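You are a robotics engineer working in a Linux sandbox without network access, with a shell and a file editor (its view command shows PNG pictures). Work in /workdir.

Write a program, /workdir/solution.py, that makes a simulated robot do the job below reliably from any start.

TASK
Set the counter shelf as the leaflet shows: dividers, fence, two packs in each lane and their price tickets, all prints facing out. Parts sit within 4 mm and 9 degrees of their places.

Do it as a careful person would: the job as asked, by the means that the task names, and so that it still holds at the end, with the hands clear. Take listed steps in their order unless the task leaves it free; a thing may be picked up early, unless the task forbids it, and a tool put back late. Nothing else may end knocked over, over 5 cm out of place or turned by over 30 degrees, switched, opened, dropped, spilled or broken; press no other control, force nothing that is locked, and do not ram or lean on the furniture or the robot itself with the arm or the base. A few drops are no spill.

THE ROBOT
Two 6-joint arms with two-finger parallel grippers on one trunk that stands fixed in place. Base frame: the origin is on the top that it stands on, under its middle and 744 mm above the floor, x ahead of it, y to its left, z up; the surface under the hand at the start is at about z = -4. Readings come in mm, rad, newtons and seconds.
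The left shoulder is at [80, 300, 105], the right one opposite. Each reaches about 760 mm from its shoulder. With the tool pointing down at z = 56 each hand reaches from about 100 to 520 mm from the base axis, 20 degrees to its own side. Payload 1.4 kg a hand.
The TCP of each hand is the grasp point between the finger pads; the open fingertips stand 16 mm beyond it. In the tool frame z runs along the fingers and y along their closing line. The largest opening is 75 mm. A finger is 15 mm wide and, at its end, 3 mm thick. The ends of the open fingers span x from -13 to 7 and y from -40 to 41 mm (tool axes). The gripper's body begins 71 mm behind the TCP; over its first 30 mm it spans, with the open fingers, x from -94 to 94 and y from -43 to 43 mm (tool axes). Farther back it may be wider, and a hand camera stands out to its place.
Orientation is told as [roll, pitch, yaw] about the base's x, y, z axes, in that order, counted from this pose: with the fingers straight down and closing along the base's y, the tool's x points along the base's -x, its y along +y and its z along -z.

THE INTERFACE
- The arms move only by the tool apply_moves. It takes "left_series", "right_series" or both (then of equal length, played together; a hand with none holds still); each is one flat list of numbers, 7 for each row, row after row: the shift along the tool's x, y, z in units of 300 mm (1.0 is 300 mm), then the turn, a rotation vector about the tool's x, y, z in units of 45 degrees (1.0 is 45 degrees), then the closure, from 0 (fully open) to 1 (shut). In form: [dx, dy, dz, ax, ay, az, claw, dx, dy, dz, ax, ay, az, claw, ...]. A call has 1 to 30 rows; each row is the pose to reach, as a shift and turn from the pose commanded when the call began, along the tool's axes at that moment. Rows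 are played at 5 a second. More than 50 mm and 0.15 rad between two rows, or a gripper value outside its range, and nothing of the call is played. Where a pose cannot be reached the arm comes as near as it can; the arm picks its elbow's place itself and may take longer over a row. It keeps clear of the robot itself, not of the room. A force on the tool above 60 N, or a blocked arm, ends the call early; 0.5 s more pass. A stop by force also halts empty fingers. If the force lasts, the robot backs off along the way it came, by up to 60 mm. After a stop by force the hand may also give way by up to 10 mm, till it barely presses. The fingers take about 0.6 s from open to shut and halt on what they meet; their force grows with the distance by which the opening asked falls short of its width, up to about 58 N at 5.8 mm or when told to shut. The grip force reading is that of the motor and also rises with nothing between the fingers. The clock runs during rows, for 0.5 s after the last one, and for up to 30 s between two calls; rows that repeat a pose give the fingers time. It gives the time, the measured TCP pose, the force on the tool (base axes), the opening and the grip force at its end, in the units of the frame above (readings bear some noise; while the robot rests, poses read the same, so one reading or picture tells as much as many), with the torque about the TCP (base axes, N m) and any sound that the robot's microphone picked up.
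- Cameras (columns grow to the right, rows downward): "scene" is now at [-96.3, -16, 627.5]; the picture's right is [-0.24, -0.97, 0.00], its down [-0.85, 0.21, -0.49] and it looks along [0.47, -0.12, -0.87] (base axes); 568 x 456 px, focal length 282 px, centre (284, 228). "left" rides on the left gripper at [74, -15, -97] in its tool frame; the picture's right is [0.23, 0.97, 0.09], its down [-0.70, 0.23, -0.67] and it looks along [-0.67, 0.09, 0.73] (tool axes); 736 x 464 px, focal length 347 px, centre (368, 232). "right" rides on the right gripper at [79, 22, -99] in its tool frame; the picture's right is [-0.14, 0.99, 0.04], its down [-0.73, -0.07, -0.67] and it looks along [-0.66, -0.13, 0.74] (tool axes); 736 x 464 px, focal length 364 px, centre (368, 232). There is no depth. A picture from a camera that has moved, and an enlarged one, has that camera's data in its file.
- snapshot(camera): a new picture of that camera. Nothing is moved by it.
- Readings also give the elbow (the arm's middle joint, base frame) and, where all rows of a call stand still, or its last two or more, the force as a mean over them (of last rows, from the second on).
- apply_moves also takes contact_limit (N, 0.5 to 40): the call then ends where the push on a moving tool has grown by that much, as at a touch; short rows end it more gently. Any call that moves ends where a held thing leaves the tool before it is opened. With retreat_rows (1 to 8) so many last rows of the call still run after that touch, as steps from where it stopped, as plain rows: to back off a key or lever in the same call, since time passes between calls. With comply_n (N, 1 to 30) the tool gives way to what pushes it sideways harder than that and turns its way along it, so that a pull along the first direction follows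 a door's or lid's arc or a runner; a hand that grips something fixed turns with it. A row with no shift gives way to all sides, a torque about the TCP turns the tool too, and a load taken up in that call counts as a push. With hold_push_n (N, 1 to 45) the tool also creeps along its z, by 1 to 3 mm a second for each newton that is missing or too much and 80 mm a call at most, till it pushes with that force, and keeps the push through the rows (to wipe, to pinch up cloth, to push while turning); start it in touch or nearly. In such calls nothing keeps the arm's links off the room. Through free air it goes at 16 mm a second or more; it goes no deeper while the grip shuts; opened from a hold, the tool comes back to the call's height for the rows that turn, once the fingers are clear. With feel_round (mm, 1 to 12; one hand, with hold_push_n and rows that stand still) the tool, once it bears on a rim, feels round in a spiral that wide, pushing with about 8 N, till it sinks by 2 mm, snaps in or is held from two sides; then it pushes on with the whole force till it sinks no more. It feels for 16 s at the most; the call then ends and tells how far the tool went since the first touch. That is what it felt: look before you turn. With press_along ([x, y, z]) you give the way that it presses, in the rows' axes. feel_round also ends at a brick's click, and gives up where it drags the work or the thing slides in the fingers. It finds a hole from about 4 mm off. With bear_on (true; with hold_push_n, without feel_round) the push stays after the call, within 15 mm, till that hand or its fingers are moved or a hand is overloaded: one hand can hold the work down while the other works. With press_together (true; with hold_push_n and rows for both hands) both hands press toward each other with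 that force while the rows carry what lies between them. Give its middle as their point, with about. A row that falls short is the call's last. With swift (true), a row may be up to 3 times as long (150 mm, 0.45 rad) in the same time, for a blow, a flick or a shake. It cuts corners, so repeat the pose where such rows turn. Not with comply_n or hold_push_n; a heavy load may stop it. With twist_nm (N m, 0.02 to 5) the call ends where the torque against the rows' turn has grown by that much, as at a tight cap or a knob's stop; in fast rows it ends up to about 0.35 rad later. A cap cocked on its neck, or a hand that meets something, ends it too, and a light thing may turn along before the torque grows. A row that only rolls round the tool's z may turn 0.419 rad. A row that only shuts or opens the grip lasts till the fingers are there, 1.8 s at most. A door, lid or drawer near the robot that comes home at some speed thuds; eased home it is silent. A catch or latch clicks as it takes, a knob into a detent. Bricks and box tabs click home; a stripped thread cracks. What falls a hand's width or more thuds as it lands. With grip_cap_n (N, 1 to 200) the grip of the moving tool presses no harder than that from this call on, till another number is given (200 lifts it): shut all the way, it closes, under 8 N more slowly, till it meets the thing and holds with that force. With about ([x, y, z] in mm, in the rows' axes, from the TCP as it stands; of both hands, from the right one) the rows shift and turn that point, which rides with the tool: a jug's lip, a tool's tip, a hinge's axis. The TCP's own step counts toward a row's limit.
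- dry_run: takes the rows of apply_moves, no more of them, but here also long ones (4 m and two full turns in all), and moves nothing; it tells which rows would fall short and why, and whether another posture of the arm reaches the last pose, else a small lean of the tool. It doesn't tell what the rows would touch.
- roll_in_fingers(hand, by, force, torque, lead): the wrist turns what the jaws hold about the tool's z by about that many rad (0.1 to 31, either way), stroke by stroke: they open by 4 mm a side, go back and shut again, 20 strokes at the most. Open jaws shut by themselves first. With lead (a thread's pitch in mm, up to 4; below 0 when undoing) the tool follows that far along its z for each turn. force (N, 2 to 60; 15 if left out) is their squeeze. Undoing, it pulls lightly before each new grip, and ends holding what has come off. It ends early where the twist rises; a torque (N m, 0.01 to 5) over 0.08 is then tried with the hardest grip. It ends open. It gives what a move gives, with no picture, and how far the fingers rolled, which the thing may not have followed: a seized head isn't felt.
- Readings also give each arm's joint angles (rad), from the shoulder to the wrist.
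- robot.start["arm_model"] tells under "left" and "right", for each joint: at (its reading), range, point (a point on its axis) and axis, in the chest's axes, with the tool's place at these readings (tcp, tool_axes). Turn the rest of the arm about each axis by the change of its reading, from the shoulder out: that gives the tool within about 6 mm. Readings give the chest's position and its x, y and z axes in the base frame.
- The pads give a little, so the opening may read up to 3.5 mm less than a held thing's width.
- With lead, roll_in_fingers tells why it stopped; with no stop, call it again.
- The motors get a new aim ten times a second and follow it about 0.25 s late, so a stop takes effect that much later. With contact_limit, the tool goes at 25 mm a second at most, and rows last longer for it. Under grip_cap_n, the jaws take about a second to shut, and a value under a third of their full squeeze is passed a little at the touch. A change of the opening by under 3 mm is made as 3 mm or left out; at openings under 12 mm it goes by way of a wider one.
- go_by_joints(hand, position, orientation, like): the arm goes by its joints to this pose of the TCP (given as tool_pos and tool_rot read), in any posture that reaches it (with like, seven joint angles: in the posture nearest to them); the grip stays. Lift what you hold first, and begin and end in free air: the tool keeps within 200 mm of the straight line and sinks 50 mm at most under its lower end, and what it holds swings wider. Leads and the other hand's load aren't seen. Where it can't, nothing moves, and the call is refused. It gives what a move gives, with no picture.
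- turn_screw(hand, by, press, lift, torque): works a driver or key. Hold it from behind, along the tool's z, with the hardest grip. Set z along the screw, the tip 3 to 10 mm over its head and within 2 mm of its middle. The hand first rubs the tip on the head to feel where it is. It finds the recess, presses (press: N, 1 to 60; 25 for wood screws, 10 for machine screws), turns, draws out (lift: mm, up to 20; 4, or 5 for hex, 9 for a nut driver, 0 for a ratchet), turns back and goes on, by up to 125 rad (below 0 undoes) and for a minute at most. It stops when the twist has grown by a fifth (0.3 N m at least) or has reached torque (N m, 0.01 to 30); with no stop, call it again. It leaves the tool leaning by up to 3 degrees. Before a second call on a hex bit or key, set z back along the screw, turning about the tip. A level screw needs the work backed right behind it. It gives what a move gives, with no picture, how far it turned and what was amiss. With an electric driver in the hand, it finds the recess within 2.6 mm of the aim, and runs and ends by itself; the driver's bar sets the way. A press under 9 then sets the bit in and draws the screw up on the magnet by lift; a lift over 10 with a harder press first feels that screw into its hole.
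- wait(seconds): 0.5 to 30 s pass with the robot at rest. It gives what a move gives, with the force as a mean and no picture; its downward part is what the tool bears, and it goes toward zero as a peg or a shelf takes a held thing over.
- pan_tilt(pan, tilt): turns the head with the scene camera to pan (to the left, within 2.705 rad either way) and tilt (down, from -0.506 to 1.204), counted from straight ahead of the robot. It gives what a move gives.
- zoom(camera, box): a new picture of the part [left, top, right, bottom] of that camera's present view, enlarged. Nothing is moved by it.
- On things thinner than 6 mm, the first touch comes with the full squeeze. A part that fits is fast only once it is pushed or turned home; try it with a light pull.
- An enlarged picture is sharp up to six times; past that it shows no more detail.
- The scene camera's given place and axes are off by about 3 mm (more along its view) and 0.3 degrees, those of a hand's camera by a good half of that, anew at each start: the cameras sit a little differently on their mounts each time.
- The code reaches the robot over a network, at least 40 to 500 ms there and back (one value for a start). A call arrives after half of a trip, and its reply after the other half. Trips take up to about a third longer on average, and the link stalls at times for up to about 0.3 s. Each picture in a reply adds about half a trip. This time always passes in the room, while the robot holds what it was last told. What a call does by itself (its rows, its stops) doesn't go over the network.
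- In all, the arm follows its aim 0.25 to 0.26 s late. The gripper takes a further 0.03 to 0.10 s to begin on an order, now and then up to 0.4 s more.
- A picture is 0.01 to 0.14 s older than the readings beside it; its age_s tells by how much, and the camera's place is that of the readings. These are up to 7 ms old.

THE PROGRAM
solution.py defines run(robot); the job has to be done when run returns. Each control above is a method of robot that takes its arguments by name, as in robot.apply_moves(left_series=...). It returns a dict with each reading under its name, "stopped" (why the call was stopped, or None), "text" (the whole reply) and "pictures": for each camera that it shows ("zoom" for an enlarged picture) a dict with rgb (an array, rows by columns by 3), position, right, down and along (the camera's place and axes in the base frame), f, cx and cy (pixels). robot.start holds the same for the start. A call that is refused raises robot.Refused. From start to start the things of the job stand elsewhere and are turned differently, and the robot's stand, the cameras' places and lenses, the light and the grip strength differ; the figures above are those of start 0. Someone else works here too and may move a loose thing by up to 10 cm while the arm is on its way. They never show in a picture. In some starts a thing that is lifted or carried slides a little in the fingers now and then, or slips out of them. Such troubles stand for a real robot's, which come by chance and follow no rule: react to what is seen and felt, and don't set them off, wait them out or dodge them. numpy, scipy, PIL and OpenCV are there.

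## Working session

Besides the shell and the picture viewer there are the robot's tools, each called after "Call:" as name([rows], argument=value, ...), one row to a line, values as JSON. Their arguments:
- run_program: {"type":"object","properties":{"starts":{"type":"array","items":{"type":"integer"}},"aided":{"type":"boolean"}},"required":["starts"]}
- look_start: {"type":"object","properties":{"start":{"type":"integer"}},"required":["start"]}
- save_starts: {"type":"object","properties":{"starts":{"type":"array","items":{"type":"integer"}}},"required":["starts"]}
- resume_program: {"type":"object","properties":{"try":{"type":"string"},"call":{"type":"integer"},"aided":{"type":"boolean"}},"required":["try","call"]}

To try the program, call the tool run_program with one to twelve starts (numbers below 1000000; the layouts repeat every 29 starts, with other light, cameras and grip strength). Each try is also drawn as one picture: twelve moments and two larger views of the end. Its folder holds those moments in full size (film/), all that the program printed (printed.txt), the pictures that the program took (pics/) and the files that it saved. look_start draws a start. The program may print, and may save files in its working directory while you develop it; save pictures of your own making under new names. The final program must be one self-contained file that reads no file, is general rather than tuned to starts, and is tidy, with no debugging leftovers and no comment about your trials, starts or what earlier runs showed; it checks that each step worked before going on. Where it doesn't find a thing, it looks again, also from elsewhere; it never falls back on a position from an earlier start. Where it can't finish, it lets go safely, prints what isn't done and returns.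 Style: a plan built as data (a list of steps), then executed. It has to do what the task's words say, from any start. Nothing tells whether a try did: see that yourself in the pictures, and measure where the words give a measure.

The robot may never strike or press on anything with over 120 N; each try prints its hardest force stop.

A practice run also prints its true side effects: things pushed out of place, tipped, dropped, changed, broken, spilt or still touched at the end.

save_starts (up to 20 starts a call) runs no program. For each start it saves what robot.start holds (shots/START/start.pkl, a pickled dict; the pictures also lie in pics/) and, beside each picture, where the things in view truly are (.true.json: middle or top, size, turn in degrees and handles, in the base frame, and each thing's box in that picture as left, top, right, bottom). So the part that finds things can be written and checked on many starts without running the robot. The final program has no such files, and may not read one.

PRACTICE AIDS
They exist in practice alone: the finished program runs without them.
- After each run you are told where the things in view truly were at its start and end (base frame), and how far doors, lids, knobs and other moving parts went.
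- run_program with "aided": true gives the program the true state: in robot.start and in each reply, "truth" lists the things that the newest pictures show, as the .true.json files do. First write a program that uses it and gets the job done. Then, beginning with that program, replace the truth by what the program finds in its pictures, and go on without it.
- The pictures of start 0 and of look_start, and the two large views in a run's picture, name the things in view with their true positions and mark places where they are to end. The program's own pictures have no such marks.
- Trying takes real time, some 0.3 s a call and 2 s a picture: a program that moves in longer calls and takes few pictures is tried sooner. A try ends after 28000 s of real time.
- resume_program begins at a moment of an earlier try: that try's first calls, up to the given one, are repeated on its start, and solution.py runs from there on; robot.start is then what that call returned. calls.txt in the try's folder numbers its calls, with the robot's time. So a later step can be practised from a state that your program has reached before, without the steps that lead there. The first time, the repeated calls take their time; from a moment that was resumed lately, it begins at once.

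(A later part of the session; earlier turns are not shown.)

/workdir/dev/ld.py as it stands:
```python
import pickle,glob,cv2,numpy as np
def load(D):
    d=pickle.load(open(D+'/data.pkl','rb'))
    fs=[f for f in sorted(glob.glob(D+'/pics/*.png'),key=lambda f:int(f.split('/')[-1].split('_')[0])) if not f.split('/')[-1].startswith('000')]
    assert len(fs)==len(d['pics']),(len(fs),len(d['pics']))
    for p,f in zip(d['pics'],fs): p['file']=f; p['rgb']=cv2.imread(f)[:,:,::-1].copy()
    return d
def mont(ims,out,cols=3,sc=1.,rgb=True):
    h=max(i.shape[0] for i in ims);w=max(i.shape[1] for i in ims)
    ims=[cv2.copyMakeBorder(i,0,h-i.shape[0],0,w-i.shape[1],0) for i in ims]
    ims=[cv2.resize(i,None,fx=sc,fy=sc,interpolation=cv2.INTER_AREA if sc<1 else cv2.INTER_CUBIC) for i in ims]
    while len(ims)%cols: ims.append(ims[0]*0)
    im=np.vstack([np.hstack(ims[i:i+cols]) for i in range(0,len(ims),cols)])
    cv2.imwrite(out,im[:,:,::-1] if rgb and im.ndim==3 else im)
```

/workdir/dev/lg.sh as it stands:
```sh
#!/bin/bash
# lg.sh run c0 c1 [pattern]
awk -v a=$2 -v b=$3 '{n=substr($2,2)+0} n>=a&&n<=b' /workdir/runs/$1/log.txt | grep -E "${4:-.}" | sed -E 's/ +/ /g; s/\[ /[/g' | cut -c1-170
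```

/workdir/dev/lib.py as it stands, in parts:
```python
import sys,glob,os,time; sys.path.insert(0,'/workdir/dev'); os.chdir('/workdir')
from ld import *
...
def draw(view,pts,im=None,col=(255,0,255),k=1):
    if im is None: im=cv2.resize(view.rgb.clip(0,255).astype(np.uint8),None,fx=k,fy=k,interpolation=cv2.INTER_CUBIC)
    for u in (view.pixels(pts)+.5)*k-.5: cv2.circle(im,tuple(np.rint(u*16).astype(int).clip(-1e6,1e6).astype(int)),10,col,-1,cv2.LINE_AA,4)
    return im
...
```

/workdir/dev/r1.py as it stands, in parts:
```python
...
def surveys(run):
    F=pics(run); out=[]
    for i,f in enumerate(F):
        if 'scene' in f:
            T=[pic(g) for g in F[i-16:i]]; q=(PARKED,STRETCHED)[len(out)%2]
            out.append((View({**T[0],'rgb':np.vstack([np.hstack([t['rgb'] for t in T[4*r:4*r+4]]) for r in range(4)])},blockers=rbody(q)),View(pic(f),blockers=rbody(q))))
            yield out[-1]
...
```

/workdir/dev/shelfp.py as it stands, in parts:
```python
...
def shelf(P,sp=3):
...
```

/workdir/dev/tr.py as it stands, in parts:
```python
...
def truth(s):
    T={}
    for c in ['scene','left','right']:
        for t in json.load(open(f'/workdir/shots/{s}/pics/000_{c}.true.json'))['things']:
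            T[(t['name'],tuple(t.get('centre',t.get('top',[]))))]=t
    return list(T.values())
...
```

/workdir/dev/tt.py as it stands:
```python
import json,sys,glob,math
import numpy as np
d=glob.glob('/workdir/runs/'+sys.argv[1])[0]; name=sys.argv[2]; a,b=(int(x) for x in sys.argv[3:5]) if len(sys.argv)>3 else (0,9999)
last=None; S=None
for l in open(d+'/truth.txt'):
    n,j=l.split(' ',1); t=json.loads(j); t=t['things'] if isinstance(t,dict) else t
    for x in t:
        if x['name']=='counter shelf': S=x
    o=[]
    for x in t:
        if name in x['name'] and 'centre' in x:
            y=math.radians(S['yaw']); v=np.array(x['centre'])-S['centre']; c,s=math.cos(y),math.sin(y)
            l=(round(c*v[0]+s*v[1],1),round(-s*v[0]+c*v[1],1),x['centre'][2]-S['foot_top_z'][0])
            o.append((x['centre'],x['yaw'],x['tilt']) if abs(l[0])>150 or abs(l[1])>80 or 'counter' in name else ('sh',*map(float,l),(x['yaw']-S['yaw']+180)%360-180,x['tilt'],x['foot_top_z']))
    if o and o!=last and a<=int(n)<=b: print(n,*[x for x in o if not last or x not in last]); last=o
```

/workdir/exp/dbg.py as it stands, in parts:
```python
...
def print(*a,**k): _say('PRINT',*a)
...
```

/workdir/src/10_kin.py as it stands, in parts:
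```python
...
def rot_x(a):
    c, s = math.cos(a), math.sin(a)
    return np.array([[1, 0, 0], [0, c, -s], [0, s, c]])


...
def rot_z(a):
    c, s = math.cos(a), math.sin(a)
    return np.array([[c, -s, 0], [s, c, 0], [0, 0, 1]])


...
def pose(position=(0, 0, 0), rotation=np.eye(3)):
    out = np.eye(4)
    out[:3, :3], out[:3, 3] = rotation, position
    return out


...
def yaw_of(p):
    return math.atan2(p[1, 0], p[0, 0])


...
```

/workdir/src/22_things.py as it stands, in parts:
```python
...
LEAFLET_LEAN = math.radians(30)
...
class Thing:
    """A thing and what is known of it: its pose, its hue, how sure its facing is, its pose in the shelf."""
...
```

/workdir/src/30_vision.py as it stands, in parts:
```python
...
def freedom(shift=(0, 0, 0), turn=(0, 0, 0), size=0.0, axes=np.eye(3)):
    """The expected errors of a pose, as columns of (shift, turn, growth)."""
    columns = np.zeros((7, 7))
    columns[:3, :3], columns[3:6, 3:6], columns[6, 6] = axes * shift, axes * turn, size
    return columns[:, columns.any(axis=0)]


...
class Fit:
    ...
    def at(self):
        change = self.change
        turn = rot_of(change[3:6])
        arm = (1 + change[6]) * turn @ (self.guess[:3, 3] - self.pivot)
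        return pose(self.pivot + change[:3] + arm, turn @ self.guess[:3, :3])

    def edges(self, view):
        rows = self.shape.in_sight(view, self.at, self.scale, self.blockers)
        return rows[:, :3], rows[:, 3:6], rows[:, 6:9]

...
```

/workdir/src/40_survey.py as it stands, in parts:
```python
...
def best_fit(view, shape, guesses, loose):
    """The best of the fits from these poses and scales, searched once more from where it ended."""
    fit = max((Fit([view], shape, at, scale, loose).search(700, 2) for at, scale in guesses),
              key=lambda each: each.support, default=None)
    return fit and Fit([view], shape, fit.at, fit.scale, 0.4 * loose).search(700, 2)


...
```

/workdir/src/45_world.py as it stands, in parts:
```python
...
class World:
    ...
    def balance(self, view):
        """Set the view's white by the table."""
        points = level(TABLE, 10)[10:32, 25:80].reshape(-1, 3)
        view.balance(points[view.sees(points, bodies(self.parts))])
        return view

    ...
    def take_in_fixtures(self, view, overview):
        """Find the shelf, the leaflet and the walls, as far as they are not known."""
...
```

```bash
cd /workdir && dev/lg.sh 025_start7 136 175; dev/lg.sh 025_start7 525 600 'MOVE|refit|PRINT|search|survey'; python dev/tt.py 025_start7 tape 0 720;  dev/lg.sh 025_start11 66 105; dev/lg.sh 025_start11 590 600
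```

```text
 229 c137 locate r True #41 s0.80/1470 [0.9 -0.3 1.1 0. 0.2 -0. ]
 229 c138 MOVE divider ('right', 'shelf', 2.5, [172.0, 179.0], [364.0, -126.0], 'z', [0.41, 0.0, -0.91], 'y', [0.0, 1.0, 0.0])
 237 c141 open 18.4 17.9 0.1
 237 c142 locate r True s0.70/1440 [1.1 0.4 1.7 0.1 0.1 0.2]
 237 c142 refit divider False #43 s0.44/49 [-0.6 -0.1 0. -0. 0. 0. ] front 0.0 False
 237 c142 PRINT Setback: the divider is not where it was.
 252 c166 survey missing []
 252 c166 MOVE divider ('right', 'shelf', 2.5, [172.0, 179.0], [364.0, -127.0], 'z', [0.41, 0.0, -0.91], 'y', [0.0, 1.0, 0.0])
 261 c169 open 18.3 17.9 0.2
 261 c170 locate r True s0.69/1467 [0.7 0.1 0.2 0. 0. 0.1]
 261 c170 refit divider False #45 s0.39/57 [-0.7 -0.1 0. -0. 0. 0.1] front 0.0 False
 261 c170 PRINT Setback: the divider is not where it was.
 862 c528 refit red pack True #174 s0.98/45 [-0.6 -0.7 0.8 0.2 0.1 -0.5] front 0.3 False
 865 c530 refit red pack True #175 s0.98/36 [0.9 0.2 -0.9 0. 0.1 -0.2] front 0.3 False
 870 c532 refit red pack False #176 s0.63/122 [0.4 -0.3 -1.2 0.1 0. -0.2] front 0.3 False
 870 c532 PRINT Setback: the red pack is not where it was.
 907 c578 search missing []
 907 c578 survey missing []
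 918 c581 refit red pack True #177 s0.76/155 [-0.5 -0.2 0.1 0. 0. 1.4] front 0.1 False
 918 c581 refit yellow pack False #178 s0.99/14 [-0.6 -0.1 0.2 0. 0. 0. ] front 0.0 False
 918 c581 refit yellow ticket False #179 s0.73/19 [1.7 1.6 -1.1 0.1 -0. 1.6] front 0.5 False
 920 c583 refit red pack True #180 s0.79/185 [0. 0. 0.1 -0.1 -0.1 -0. ] front 0.2 False
 920 c583 refit yellow pack True #181 s0.73/148 [0.2 -1.1 0. -0.1 0. 0.6] front 0.0 False
 920 c583 refit yellow ticket True #182 s0.58/82 [0.2 0.9 -0.7 0. 0. -0.7] front 0.5 False
 920 c583 MOVE red pack ('left', 'relay', 6.2, [429.0, 37.0], [144.0, 32.0], 'z', [-0.0, -0.21, -0.98], 'y', [1.0, 0.0, 0.0])
 929 c587 refit red pack True #184 s0.99/43 [0.1 0.1 0.3 0.1 0.1 -0.8] front 0.7 False
 933 c589 refit red pack True #185 s0.98/32 [0.9 0.3 -0.8 -0. 0. -0.1] front 0.7 False
 936 c591 refit red pack True #186 s0.99/36 [0.6 0.1 -0.5 -0. 0. 0.1] front 0.7 False
 939 c593 refit red pack False #187 s0.57/175 [1.1 -0.1 -1.7 -0. 0. -0.1] front 0.7 False
 939 c593 PRINT Setback: the red pack is not where it was.
1 ([429.0, 35.0, 36.0], 113.0, 0) ([623.0, -364.0, 36.0], 11.0, 0)
300 ([620.0, -363.0, 50.0], 11.0, 0)
301 ([625.0, -364.0, 71.0], 11.0, 1)
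303 ([416.0, -321.0, 65.0], -59.0, 2)
306 ([413.0, -323.0, 55.0], -60.0, 1)
309 ([414.0, -322.0, 46.0], -60.0, 0)
310 ([414.0, -322.0, 37.0], -60.0, 0)
313 ([414.0, -322.0, 36.0], -60.0, 0)
326 ([415.0, -323.0, 36.0], -60.0, 0)
327 ([413.0, -322.0, 52.0], -60.0, 0)
328 ([412.0, -322.0, 56.0], -60.0, 1)
330 ('sh', -127.4, 25.8, 142.0, 1.0, 0, [95.0, 178.0])
333 ('sh', -108.5, 44.5, 116.0, 0.0, 0, [70.0, 153.0])
336 ('sh', -108.5, 44.5, 105.0, 0.0, 1, [58.0, 141.0])
337 ('sh', -107.3, 45.3, 94.0, 0.0, 1, [47.0, 131.0])
338 ('sh', -107.5, 44.3, 85.0, 0.0, 1, [39.0, 122.0])
339 ('sh', -108.3, 45.5, 77.0, 0.0, 1, [31.0, 114.0])
340 ('sh', -108.5, 44.5, 68.0, 0.0, 0, [21.0, 105.0])
341 ('sh', -107.3, 45.3, 59.0, 0.0, 0, [12.0, 95.0])
344 ('sh', -108.1, 46.5, 64.0, 0.0, 0, [18.0, 101.0])
345 ('sh', -109.7, 48.8, 59.0, 0.0, 0, [12.0, 96.0])
348 ('sh', -106.7, 43.2, 63.0, 0.0, 1, [16.0, 100.0])
349 ('sh', -106.7, 43.2, 59.0, 0.0, 0, [13.0, 96.0])
352 ('sh', -109.9, 42.7, 67.0, 0.0, 0, [20.0, 103.0])
353 ('sh', -110.7, 43.9, 59.0, 0.0, 0, [12.0, 95.0])
356 ('sh', -107.9, 42.4, 63.0, 0.0, 1, [16.0, 99.0])
357 ('sh', -107.7, 43.3, 59.0, 0.0, 1, [12.0, 95.0])
360 ('sh', -107.7, 43.3, 58.0, 0.0, 0, [12.0, 95.0])
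377 ('sh', -107.7, 43.3, 115.0, 0.0, 0, [68.0, 151.0])
378 ('sh', -108.6, 33.3, 130.0, 0.0, 1, [83.0, 167.0])
379 ('sh', -107.8, 32.2, 130.0, 0.0, 1, [83.0, 167.0])
380 ('sh', -125.1, 27.4, 135.0, 0.0, 1, [88.0, 171.0])
383 ('sh', -110.3, 45.9, 113.0, 0.0, 1, [66.0, 150.0])
386 ('sh', -108.3, 45.5, 104.0, 0.0, 1, [58.0, 141.0])
387 ('sh', -109.3, 45.7, 95.0, 0.0, 1, [48.0, 131.0])
388 ('sh', -108.1, 46.5, 85.0, 0.0, 1, [38.0, 122.0])
389 ('sh', -108.3, 45.5, 76.0, 0.0, 1, [30.0, 113.0])
390 ('sh', -108.3, 45.5, 66.0, 0.0, 1, [20.0, 103.0])
391 ('sh', -108.1, 46.5, 58.0, 0.0, 0, [12.0, 95.0])
 122 c66 glide 14 off [0.5 0.1 0.1] trim [-0.1 -0.1 0.3]
 122 c68 locate r True s0.72/907 [0.4 -0.2 -0.2 -0.1 -0.1 -0. ]
 122 c68 shelf #17 s0.85/411 [0.2 0.1 -0.1 -0.1 0.1 -0.1]
 122 c68 refit divider True #18 s0.72/157 [-0.1 -0.1 -0.4 0.3 0. 0.2] front 0.0 [-70.8 23.7 40.7 0.6 -0.2 90.1]
 122 c68 STEP divider None True
 122 c69 MOVE divider ('right', 'shelf', 3.0, [208.0, 31.0], [343.0, -254.0], 'z', [0.59, 0.0, -0.81], 'y', [0.0, 1.0, 0.0])
 129 c72 open 21.7 21.4 0.1
 129 c73 locate r True s0.68/845 [-1.1 0.5 0.4 0.3 0.1 0. ]
 129 c73 refit divider False #20 s0.39/94 [-0.4 -0.1 0.1 -0. -0. 0.1] front 0.0 False
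 129 c73 PRINT Setback: the divider is not where it was.
 144 c97 survey missing []
 144 c97 MOVE divider ('right', 'shelf', 3.2, [208.0, 31.0], [343.0, -254.0], 'z', [0.59, 0.0, -0.81], 'y', [0.0, 1.0, 0.0])
 154 c100 open 21.8 21.4 0.1
 154 c101 locate r True s0.69/843 [-0.8 0.6 0.9 0.2 0. 0. ]
 154 c101 refit divider False #22 s0.40/89 [-0.1 -0.1 0. 0. 0. 0. ] front 0.0 False
 154 c101 PRINT Setback: the divider is not where it was.
 1006 c593 open 71.8 72.2 0.1
 1006 c594 locate r True s0.54/448 [0.2 0.9 -0.1 0.2 -0.5 0.2]
 1006 c594 refit red pack True #244 s0.93/48 [-0.7 2.5 0.2 0.1 0.1 0.5] front 0.4 False
 1010 c595 glide 5 off [-1. -0.1 0.5] trim [-0.1 0.2 0.3]
 1010 c596 locate r True s0.52/398 [0.6 -0.2 -0.3 -0. -0. -0.1]
 1010 c596 refit red pack True #245 s0.98/35 [0.6 0.4 0.6 0. 0. 0.3] front 0.4 False
 1014 c597 glide 8 off [0.9 0.3 0.3] trim [0.2 0.2 0.2]
 1014 c598 locate r True s0.62/226 [0.4 -1.3 -0.2 -0.2 -0. -0.4]
 1014 c598 refit red pack False #246 s0.62/226 [0.4 -1.3 -0.2 -0.2 -0. -0.4] front 0.4 False
 1014 c598 PRINT Setback: the red pack is not where it was.
 1020 c599 glide 15 off [-1.1 -0.6 -0.3] trim [-0.1 0.1 0.2]
```

```bash
cd /workdir && cat > dev/m.py <<'E'
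import sys,glob; sys.path.insert(0,'/workdir/dev')
from ld import *
D=glob.glob('/workdir/runs/'+sys.argv[1])[0]; cols=int(sys.argv[2]); sc=float(sys.argv[3]); fs=[]
for n in sys.argv[4:]:
    if '_start' in n: D=glob.glob('/workdir/runs/'+n)[0]
    else: fs+=sorted(glob.glob(f'{D}/f{int(n):03d}*.jpg' if n.isdigit() else f'{D}/{n}'))
ims=[cv2.imread(f) for f in fs]
for i,f in zip(ims,fs): cv2.putText(i,f.split('start')[-1],(4,18),0,.6,(0,0,255),2)
mont(ims,'/workdir/v/a.png',cols,sc,False)
E
python dev/m.py '025_start7' 3 0.7 43 175 176 025_start11 20 245 025_start10 'pics/227_left.png'; dev/lg.sh 025_start10 205 228; dev/lg.sh 025_start7 330 366 'hold|glide|refit'
```

```text
 398 c205 locate r True s0.70/540 [0.2 -0.2 -0.9 0.1 0.1 0. ]
 398 c205 shelf #81 s0.78/298 [-0.4 0.7 -0.1 -0. -0. -0. ]
 398 c205 refit fence True #82 s0.88/203 [-0.2 -0.1 0.7 -0. -0. -0. ] front 0.0 [0.6 -27. 31.6 -0.2 -0.9 179.9]
 398 c205 STEP fence None True
 398 c206 MOVE red pack ('left', 'shelf', 1.8, [411.0, 177.0], [365.0, 82.0], 'z', [0.0, 0.59, -0.81], 'y', [-1.0, -0.0, -0.0])
 415 c210 open 61.8 61.0 0.0
 415 c211 locate l True s0.54/632 [0.9 -2. 0.1 -0.1 -0.2 -0.1]
 415 c211 refit red pack True #84 s0.95/98 [0.7 -0.2 -0.2 -0.2 -0.4 0.7] front 1.1 False
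 419 c212 glide 6 off [0.7 0.6 0. ] trim [0.5 -0.1 0.3]
 419 c213 locate l True s0.57/645 [0.4 -0.7 -0.2 0. -0.3 -0. ]
 419 c213 refit red pack True #85 s0.93/120 [-0.1 -0. 0.3 -0.1 0. 0.2] front 2.6 False
 423 c214 glide 6 off [0.1 -0.2 -0.5] trim [0.3 -0.2 0.3]
 423 c215 locate l True s0.57/597 [0.8 0.1 -0.2 0. -0.4 0.2]
 423 c215 refit red pack True #86 s0.90/155 [-0.3 -0. 0.3 -0.1 -0. -0.1] front 6.2 False
 426 c216 open 0 48.5 12.5
 430 c217 glide 6 off [-0.4 -0.4 1.8] trim [0.3 -0.2 1.2]
 436 c222 locate l True s0.69/790 [0.8 0.9 0.6 -0. -0.3 -0.1]
 436 c222 shelf #87 s0.80/80 [-0.4 -0.4 -0.1 -0.2 -0.1 0.1]
 436 c222 hold #88 s0.75/179 [-0.3 -0.4 -0.7 0.2 -0.1 -0. ] foot-target [-15.6 -16.7 80.3 0.9 -0.6 -0. ] F [1.3, -1.4, 2.8]
 442 c223 glide 10 off [0. 0.8 -0.6] trim [0.4 -0. 1. ]
 442 c225 locate l True s0.59/840 [0.7 1.7 0.5 -0.3 -0.1 -0.2]
 442 c225 shelf #89 s0.25/77 [-0.4 0.2 0.1 0. 0. -0. ]
 442 c225 PRINT Setback: the hand's camera doesn't find the shelf.
 442 c226 MOVE red pack ('left', 'shelf', 1.7, None, [365.0, 82.0], 'z', [0.0, 0.59, -0.81], 'y', [-1.0, -0.0, -0.0])
 471 c332 hold #82 s0.89/151 [-0.4 -0.3 -0.4 -0. 0.8 -0. ] foot-target [-19. -18.7 82.4 -0.5 0.3 1.3] F [-4.4, -6.4, -5.7]
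 476 c333 glide 10 off [-0.1 -0.5 1.1] trim [0.1 0.7 1.5]
 476 c335 hold #84 s0.92/151 [0.4 -0.2 -0.5 -0.1 -0. -0.1] foot-target [0.3 0.7 56.9 0.6 0. 0.1] F [-2.6, -4.8, -4.1]
 480 c336 glide 5 off [-1.4 1.5 -1.4] trim [0.2 0.9 1.4]
 484 c337 glide 4 off [0.1 -0. -2.3] trim [0.2 0.9 1.4]
 486 c338 glide 3 off [0.4 -0.3 -1.2] trim [0.2 0.9 1.4]
 490 c339 glide 4 off [0.2 1.6 0.3] trim [0.2 0.9 1.4]
 493 c340 glide 5 off [-0.5 0.3 -0. ] trim [0.2 0.9 1.4]
 496 c341 glide 4 off [-0.3 0.6 0.3] trim [0.2 0.9 1.4]
 496 c343 hold #86 s0.93/150 [-0.2 -0.2 -0.7 -0. 0.7 -0.1] foot-target [1.2 -1.6 0.4 -0.7 -0.3 -0.2] F [-1.8, -1.1, -1.4]
 500 c344 glide 3 off [-0.3 -1.4 -1.5] trim [0.2 0.9 1.4]
 503 c345 glide 3 off [1.6 -0.4 1.3] trim [0.2 0.9 1.4]
 503 c347 hold #88 s0.91/127 [0.5 -0.2 -0.6 0. -0. -0. ] foot-target [-1.4 5.1 0.5 0.6 0.2 -0. ] F [-0.9, -1.2, -1.5]
 507 c348 glide 4 off [1.1 -0.8 -1.7] trim [0.2 0.9 1.4]
 510 c349 glide 3 off [0.5 -0.6 2. ] trim [0.2 0.9 1.4]
 510 c351 hold #90 s0.90/150 [0.6 -0.1 -0.8 0. -0.2 -0.1] foot-target [1.6 -0.8 0.9 0.2 0. -0.1] F [1.1, 0.1, 0.1]
 513 c352 glide 3 off [0. 0.1 1.3] trim [0.2 0.9 1.4]
 517 c353 glide 4 off [0.7 0.8 1.2] trim [0.2 0.9 1.4]
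 517 c355 hold #92 s0.92/151 [0.7 -0.1 -0.9 0. -0.3 -0.1] foot-target [-1.9 -0.6 0.2 0.3 0.2 0.1] F [1.0, 1.2, -0.3]
 520 c356 glide 3 off [-0.1 -1.3 -2.6] trim [0.2 0.9 1.4]
 523 c357 glide 3 off [-0.4 -1.1 1. ] trim [0.2 0.9 1.4]
 523 c359 hold #94 s0.91/149 [0.6 -0.1 -0.8 0.1 -0.2 -0.1] foot-target [1. -1.4 0.3 -0.1 0. -0.1] F [-0.8, -1.2, -1.1]
 530 c361 glide 14 off [0. -1.3 -0.9] trim [0.2 0.9 0.3]
 530 c363 refit red pack True #96 s0.94/198 [-1.4 -0.2 -0.5 -0.2 -0.2 -0. ] front 10.7 [-107. 43.3 57.9 0.1 -0.1 -0.1]
```

View /workdir/v/a.png

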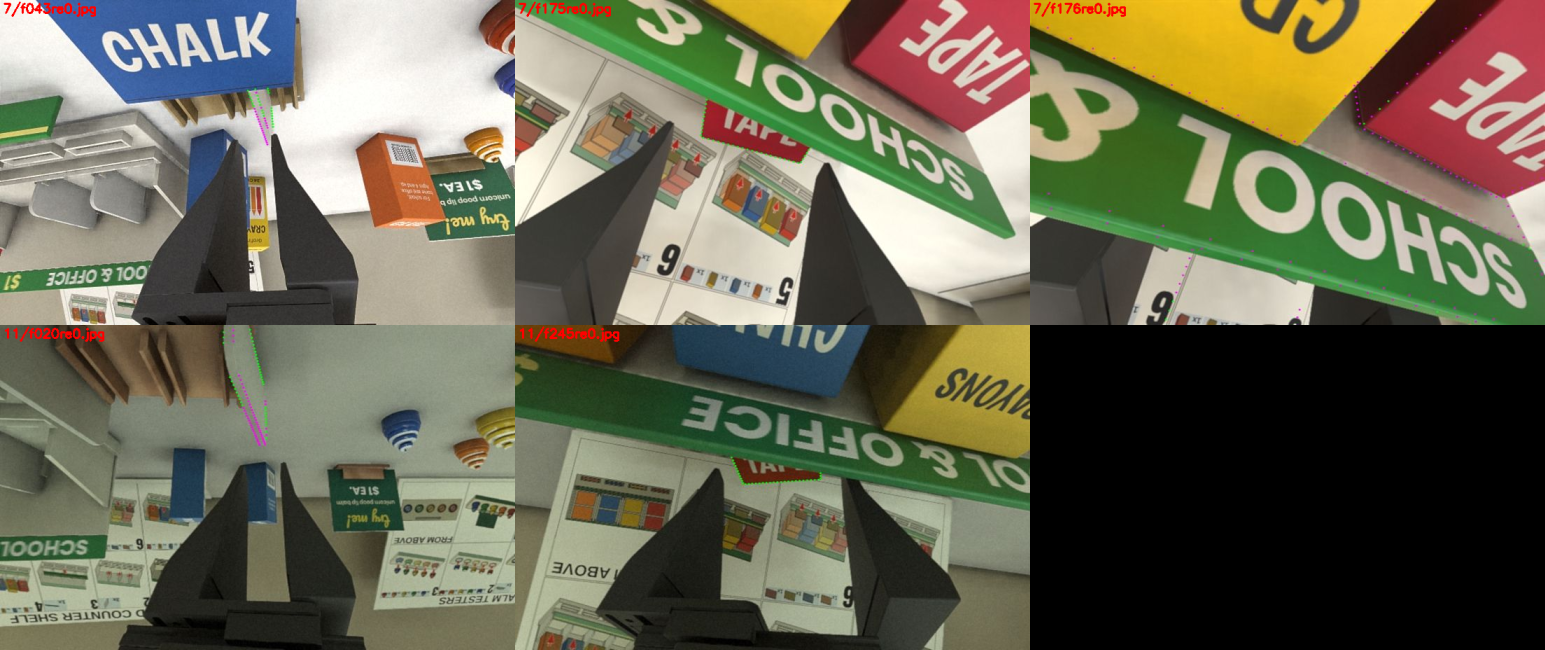

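```bash
cd /workdir && dev/lg.sh 025_start8 82 100;  python dev/tt.py 025_start8 counter; python dev/tt.py 025_start8 divider 82 110;  dev/lg.sh 025_start8 315 345 'MOVE|hold|glide|watch'; python dev/tt.py 025_start8 fence 315 340; python dev/m.py 025_start10 3 0.7 87 89 025_start8 25 26 27 28
```

```text
 148 c83 watch #34 s0.59/1140 [-0. 0. -0.]
 152 c86 watch #35 s0.22/789 [0. 0. 0.]
 152 c87 locate l True s0.52/525 [0.4 -0. 0.1 -0. 0. 0.2]
 152 c87 shelf #36 s0.45/308 [-0.3 -0.3 0.2 -0.1 -0. -0. ]
 152 c87 hold #37 s0.73/120 [1.2 0.2 -0.5 0.1 0.3 0. ] foot-target [-24.4 0.6 44.5 -0.2 -0.3 -0.6] F [1.2, 0.0, 1.9]
 157 c88 glide 7 off [-1.1 0.6 -0.6] trim [0.2 0.7 0.5]
 157 c90 watch #38 s0.21/833 [2.1 0.5 0.2]
 157 c91 locate l True s0.52/392 [0.2 0.2 -0.6 -0.1 -0. 0.1]
 157 c91 shelf #39 s0.39/196 [0.1 0.1 0.1 -0. -0. -0. ]
 157 c91 PRINT Setback: the hand's camera doesn't find the shelf.
 157 c93 watch #40 s0.22/844 [-0.5 3.2 -0. ]
 157 c93 MOVE divider ('left', 'shelf', 0.6, None, [365.0, 163.0], 'z', [0.59, 0.0, -0.81], 'y', [0.0, 1.0, 0.0])
 160 c96 watch #42 s0.22/796 [-0. 0.1 0. ]
 160 c97 locate l True s0.52/495 [-0.5 -0.7 -0.2 -0. 0. 0. ]
 160 c97 shelf #43 s0.43/282 [-0.3 -0.2 0.2 -0.1 0. -0.1]
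 160 c97 hold #44 s0.80/110 [1.2 0.3 -0.4 0.1 0.2 -0.1] foot-target [-17.1 2.4 42.4 -0.2 -0.7 0. ] F [2.6, -2.5, 0.9]
 160 c98 STOPPED stopped in row 5 (left hand): the held thing left the tool; the commanded pose is now the measured one
 163 c98 glide 6 off [-7.5 3.6 4.3] trim [0.6 0.6 0.6]
 163 c98 PRINT Setback: the left arm stopped: stopped in row 5 (left hand): the held thing left the tool; the commanded pose is now the measured one.
 163 c98 PRINT The divider has slipped out of the fingers.
 163 c100 watch #45 s0.21/822 [-0. 0. -0.]
1 ([343.0, 172.0, 52.0], -107.0, 0)
40 ([365.0, 231.0, 52.0], -107.0, 0)
82 ('sh', 0.6, 22.1, 37.0, 0.0, 0, [7.0, 51.0]) ([215.0, 421.0, 56.0], -85.0, 1) ([225.0, 373.0, 20.0], -77.0, 0)
84 ('sh', 63.1, -4.7, 83.0, -1.0, 1, [52.0, 97.0])
86 ('sh', 64.1, -4.5, 83.0, -1.0, 1, [52.0, 97.0])
88 ('sh', 65.0, 19.9, 70.0, 0.0, 0, [40.0, 84.0])
94 ('sh', 62.7, 3.5, 80.0, 0.0, 1, [50.0, 95.0])
95 ('sh', 62.1, 2.2, 80.0, 0.0, 1, [50.0, 95.0])
96 ('sh', 63.0, 2.5, 80.0, 0.0, 1, [50.0, 95.0])
98 ('sh', 85.4, 11.5, 25.0, -117.0, 95, [7.0, 27.0])
 389 c315 glide 5 off [-0.2 0.9 0.1] trim [0.1 0.7 0.5]
 394 c317 glide 6 off [0.1 1.2 0.5] trim [0.1 0.4 0.4]
 399 c320 glide 6 off [-0.2 0.3 -0.1] trim [0.1 -0. 0.7]
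 400 c323 watch #93 s0.33/293 [-0. -0.1 0.1]
 403 c326 watch #94 s0.50/330 [-0. 0. 0.1]
 403 c327 hold #96 s0.85/236 [0. -0.1 1.3 -0.2 -0.2 -0.1] foot-target [-1.1 11.9 31.4 -0.7 0.7 0.4] F [0.6, -1.9, 1.6]
 408 c328 glide 5 off [0.2 -0. 0.2] trim [0.2 -0.1 0.7]
 408 c330 watch #97 s0.32/444 [0.2 0.4 0. ]
 408 c331 hold #99 s0.89/238 [-0.1 -0.1 1. -0.3 -0.1 -0.1] foot-target [-0.4 -0.5 19.7 -0.1 -0. -0.1] F [-0.6, -0.1, -1.0]
 413 c332 glide 5 off [-1.7 1. 3.1] trim [0.1 -0.1 0.7]
 416 c333 glide 6 off [-2.3 1.3 11.8] trim [0.1 -0.1 0.7]
 416 c335 watch #100 s0.31/478 [0.2 0.6 0.2]
 416 c336 hold #102 s0.88/194 [-0.2 -0.1 1.1 -0.3 -0.2 -0.1] foot-target [1.2 2.4 11.3 -0.5 0.1 0. ] F [-0.2, 0.8, 6.5]
 421 c337 glide 3 off [0. -0.1 0.4] trim [0.1 -0.1 0.7]
 421 c339 watch #103 s0.33/411 [0.1 0.2 -0.1]
 421 c340 hold #105 s0.89/241 [-0.1 -0.2 1. -0.4 -0.2 -0.2] foot-target [-0. -0.3 19.6 -0. 0. 0. ] F [-1.4, 1.2, -0.7]
 425 c341 glide 5 off [-2.5 1. 2.6] trim [0.1 -0.1 0.6]
 429 c342 glide 6 off [-2.2 1.5 11.5] trim [0.1 -0.1 0.6]
 429 c344 watch #106 s0.40/283 [1.6 2.5 0. ]
 429 c345 hold #108 s0.88/200 [-0.1 -0.2 1.1 -0.4 -0.1 -0.1] foot-target [0.6 2.7 11.2 -0.4 0.1 -0. ] F [-2.8, 2.9, 6.3]
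315 ([205.0, 175.0, 14.0], -82.0, 0)
320 ([204.0, 175.0, 30.0], -82.0, 0)
321 ([204.0, 175.0, 48.0], -82.0, 1)
324 ('sh', 65.1, -38.6, 63.0, 0.0, 1, [38.0, 72.0])
328 ('sh', 64.5, -26.3, 51.0, 0.0, 0, [27.0, 60.0])
332 ('sh', 63.2, -28.8, 44.0, 0.0, 0, [20.0, 53.0])
333 ('sh', 62.2, -29.1, 43.0, 0.0, 0, [18.0, 51.0])
337 ('sh', 64.5, -26.3, 51.0, 0.0, 0, [27.0, 59.0])
```

View /workdir/v/a.png

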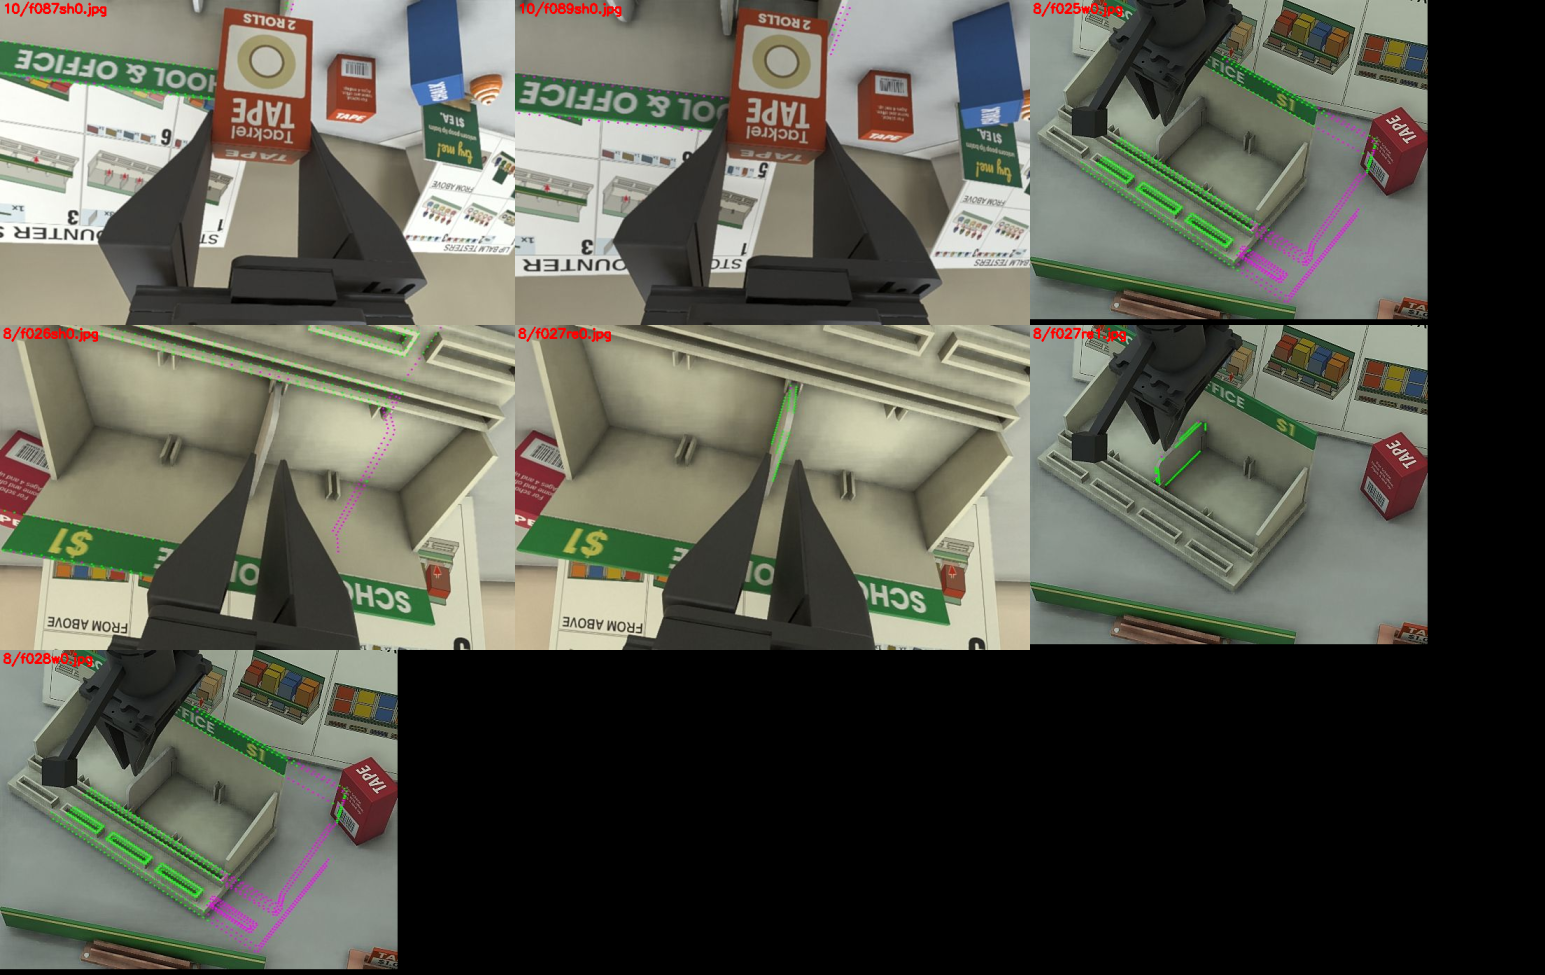

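```bash
cd /workdir && dev/lg.sh 025_start3 672 712 'MOVE|hold|glide|watch|open'; python dev/tt.py 025_start3 'yellow price' 672 712; cat > dev/jumps.py <<'E'
import json,sys,glob,numpy as np
for d in sorted(glob.glob('/workdir/runs/'+sys.argv[1]+'/truth.txt')):
    seen={}; out=[]; held=set()
    for l in open(d):
        n,j=l.split(' ',1); t=json.loads(j); t=t['things'] if isinstance(t,dict) else t
        for x in t:
            if 'centre' not in x: continue
            P=seen.setdefault(x['name'],[]); c=np.array(x['centre']); cap={'shelf divider':3}.get(x['name'],2 if 'pack' in x['name'] or 'box' in x['name'] else 1)
            ds=[np.linalg.norm(c-p) for p in P]
            if len(P)<cap and min(ds,default=99)>15: P.append(c); continue
            k=int(np.argmin(ds))
            if ds[k]>8 and abs(c[2]-P[k][2])<2 and c[2]<72 and x['foot_top_z'][0]<9: out.append((int(n),x['name'],P[k][:2].tolist(),(c-P[k])[:2].tolist()))
            P[k]=c
    print(d.split('/')[-2],n,out[:4])
E
python dev/jumps.py '02*'
```

```text
 1276 c675 open 15.1 16.3 0.0
 1280 c677 glide 6 off [0. 1.2 -0.1] trim [0.7 -0.8 0.3]
 1284 c679 glide 5 off [-1. -0.8 -0.3] trim [0.6 -1.3 0.3]
 1287 c681 glide 1 off [-0.5 -0.6 0.1] trim [1. -1.1 0.3]
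 1290 c683 open 0 3.5 30.9
 1294 c684 glide 6 off [1.4 -0.3 0.7] trim [1.1 -0.9 0.4]
 1304 c690 hold #274 s0.91/52 [-0.4 0.5 -0.5 0.1 -1.1 -0.1] foot-target [0.3 0.3 35.6 -0.6 -1.8 0. ] F [-1.6, -1.0, 0.5]
 1308 c691 glide 5 off [0. -0.5 0.3] trim [0.5 -0.8 0.3]
 1308 c693 hold #275 s0.85/52 [-0.4 0.5 -0.5 0.1 -1.1 -0.1] foot-target [-1.1 0.1 16.3 -0.1 0.1 0.1] F [0.2, -1.8, -1.5]
 1312 c694 glide 4 off [0.4 1. -0.1] trim [0.5 -0.7 0.3]
 1315 c695 glide 4 off [1.8 3.6 6.9] trim [0.5 -0.7 0.3]
 1319 c696 glide 5 off [1.5 4.8 9.1] trim [0.5 -0.7 0.3]
 1319 c698 hold #276 s0.87/52 [-0.4 0.6 -0.5 0.1 -1.1 -0.2] foot-target [4.7 1.4 7. 0.3 -1.7 0. ] F [0.3, 0.3, 1.8]
 1323 c699 glide 3 off [0.5 -0.3 -0.8] trim [0.5 -0.7 0.3]
 1323 c701 hold #277 s0.85/52 [-0.4 0.6 -0.5 0.1 -1.2 -0.2] foot-target [1.1 -0.6 15.7 -0.2 0.1 -0.1] F [-0.8, -0.4, -1.8]
 1327 c702 glide 4 off [-0. -0.5 0.5] trim [0.4 -0.6 0.4]
 1330 c703 glide 4 off [1.5 4.2 7.3] trim [0.4 -0.6 0.4]
 1330 c705 hold #278 s0.87/51 [-0.4 0.6 -0.5 0.1 -1.5 -0.3] foot-target [4.4 0.6 6.5 0.1 -1.5 -0. ] F [-0.2, -2.2, 1.3]
 1334 c706 glide 3 off [-0.7 0.2 0.5] trim [0.4 -0.6 0.4]
 1334 c708 hold #279 s0.86/51 [-0.5 0.7 -0.5 0.2 -1.6 -0.3] foot-target [0.7 1.6 16.9 0. -0.1 -0. ] F [1.5, 2.6, -1.2]
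 1338 c709 glide 4 off [0.4 0.3 0.1] trim [0.6 -0.6 0.3]
 1341 c710 glide 4 off [1.8 3. 6.7] trim [0.6 -0.6 0.3]
 1345 c711 glide 5 off [2.7 3.8 9.4] trim [0.6 -0.6 0.3]
672 ([196.0, -608.0, 15.0], -103.0, 0)
683 ([196.0, -609.0, 15.0], -103.0, 0)
684 ([197.0, -608.0, 34.0], -103.0, 0)
685 ([197.0, -607.0, 50.0], -103.0, 1)
687 ([174.0, 70.0, 98.0], 60.0, 9)
688 ([173.0, 65.0, 39.0], 60.0, 0)
691 ([173.0, 64.0, 19.0], 60.0, 2)
694 ([174.0, 66.0, 12.0], 60.0, 2)
695 ([175.0, 69.0, 9.0], 60.0, 1)
696 ([176.0, 71.0, 9.0], 60.0, 1)
699 ([175.0, 66.0, 19.0], 60.0, 2)
702 ([174.0, 64.0, 11.0], 60.0, 2)
703 ([176.0, 70.0, 9.0], 60.0, 0)
706 ([173.0, 66.0, 20.0], 60.0, 2)
709 ([174.0, 66.0, 12.0], 60.0, 1)
710 ([175.0, 69.0, 9.0], 60.0, 0)
711 ([175.0, 70.0, 9.0], 60.0, 0)
020_start16 223 []
022_start16 162 []
022_start9 300 []
024_start16 1250 []
024_start22 1031 [(52, 'shelf divider', [257.0, 351.0], [-13.0, -39.0]), (53, 'shelf divider', [244.0, 312.0], [13.0, 39.0]), (53, 'shelf divider', [257.0, 351.0], [-13.0, -39.0]), (54, 'shelf divider', [244.0, 312.0], [13.0, 39.0])]
024_start9 918 []
025_start0 723 []
025_start1 659 []
025_start10 248 [(127, 'shelf divider', [366.0, 44.0], [29.0, -58.0]), (127, 'shelf divider', [395.0, -14.0], [-29.0, 58.0]), (128, 'shelf divider', [366.0, 44.0], [29.0, -58.0]), (128, 'shelf divider', [395.0, -14.0], [-29.0, 58.0])]
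025_start11 1020 [(491, 'glue stick pack', [129.0, -133.0], [-1.0, 208.0]), (492, 'glue stick pack', [128.0, 75.0], [1.0, -208.0]), (492, 'glue stick pack', [129.0, -133.0], [-1.0, 208.0]), (493, 'glue stick pack', [128.0, 75.0], [1.0, -208.0])]
025_start14 49 []
025_start2 151 [(89, 'shelf divider', [360.0, -216.0], [-14.0, 62.0]), (89, 'shelf divider', [346.0, -154.0], [14.0, -62.0]), (90, 'shelf divider', [360.0, -216.0], [-14.0, 62.0]), (90, 'shelf divider', [346.0, -154.0], [14.0, -62.0])]
025_start3 900 [(115, 'shelf divider', [324.0, -206.0], [-11.0, -70.0]), (116, 'shelf divider', [313.0, -276.0], [11.0, 70.0]), (116, 'shelf divider', [324.0, -206.0], [-11.0, -70.0]), (117, 'shelf divider', [313.0, -276.0], [11.0, 70.0])]
025_start4 119 [(52, 'shelf divider', [243.0, 346.0], [-10.0, -37.0]), (53, 'shelf divider', [233.0, 309.0], [10.0, 37.0]), (53, 'shelf divider', [243.0, 346.0], [-10.0, -37.0]), (54, 'shelf divider', [233.0, 309.0], [10.0, 37.0])]
025_start5 188 [(86, 'shelf divider', [252.0, 388.0], [5.0, -36.0]), (87, 'shelf divider', [257.0, 352.0], [-5.0, 36.0]), (87, 'shelf divider', [252.0, 388.0], [5.0, -36.0]), (88, 'shelf divider', [257.0, 352.0], [-5.0, 36.0])]
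025_start6 307 []
025_start7 1045 []
025_start8 627 [(40, 'counter shelf', [343.0, 172.0], [22.0, 59.0]), (53, 'shelf divider', [215.0, 420.0], [10.0, -47.0])]
```

```bash
cd /workdir && cat > dev/r2.py <<'E'
from r1 import *
run=sys.argv[1]
for v,o in surveys(run):
    W=World(); W.balance(v); W.take_in_fixtures(v,o); print(W.lanes); shelf=W.shelf
    leaflet, upright = Thing("leaflet"), rot_z(-math.pi / 2) @ rot_x(-LEAFLET_LEAN)
    guesses = [(pose(shelf.at[:3, 3] + (x, y, 1), upright), 1.0) for x in (130, 230) for y in range(-280, 281, 70)]
    rough = best_fit(o, leaflet.shape, guesses, freedom((35, 30, 0), (0, 0, 0.13), 0.04))
    print(rough.support,rough.at[:3,3],yaw_of(rough.at),rough.scale)
    im=draw(o,rough.edges(o)[0],k=2); cv2.imwrite('v/a.png',im[:,:,::-1])
E
python dev/r2.py 025_start14
```

```text
['red', 'yellow', 'blue', 'orange']
0.5833293880331024 [ 416.78 -508.82   -3.  ] -1.6585908086077563 0.9383444475385293
None
0.6919416001122057 [ 452.9  -624.84   -3.  ] -1.6700087150052343 0.8648405875212476
```

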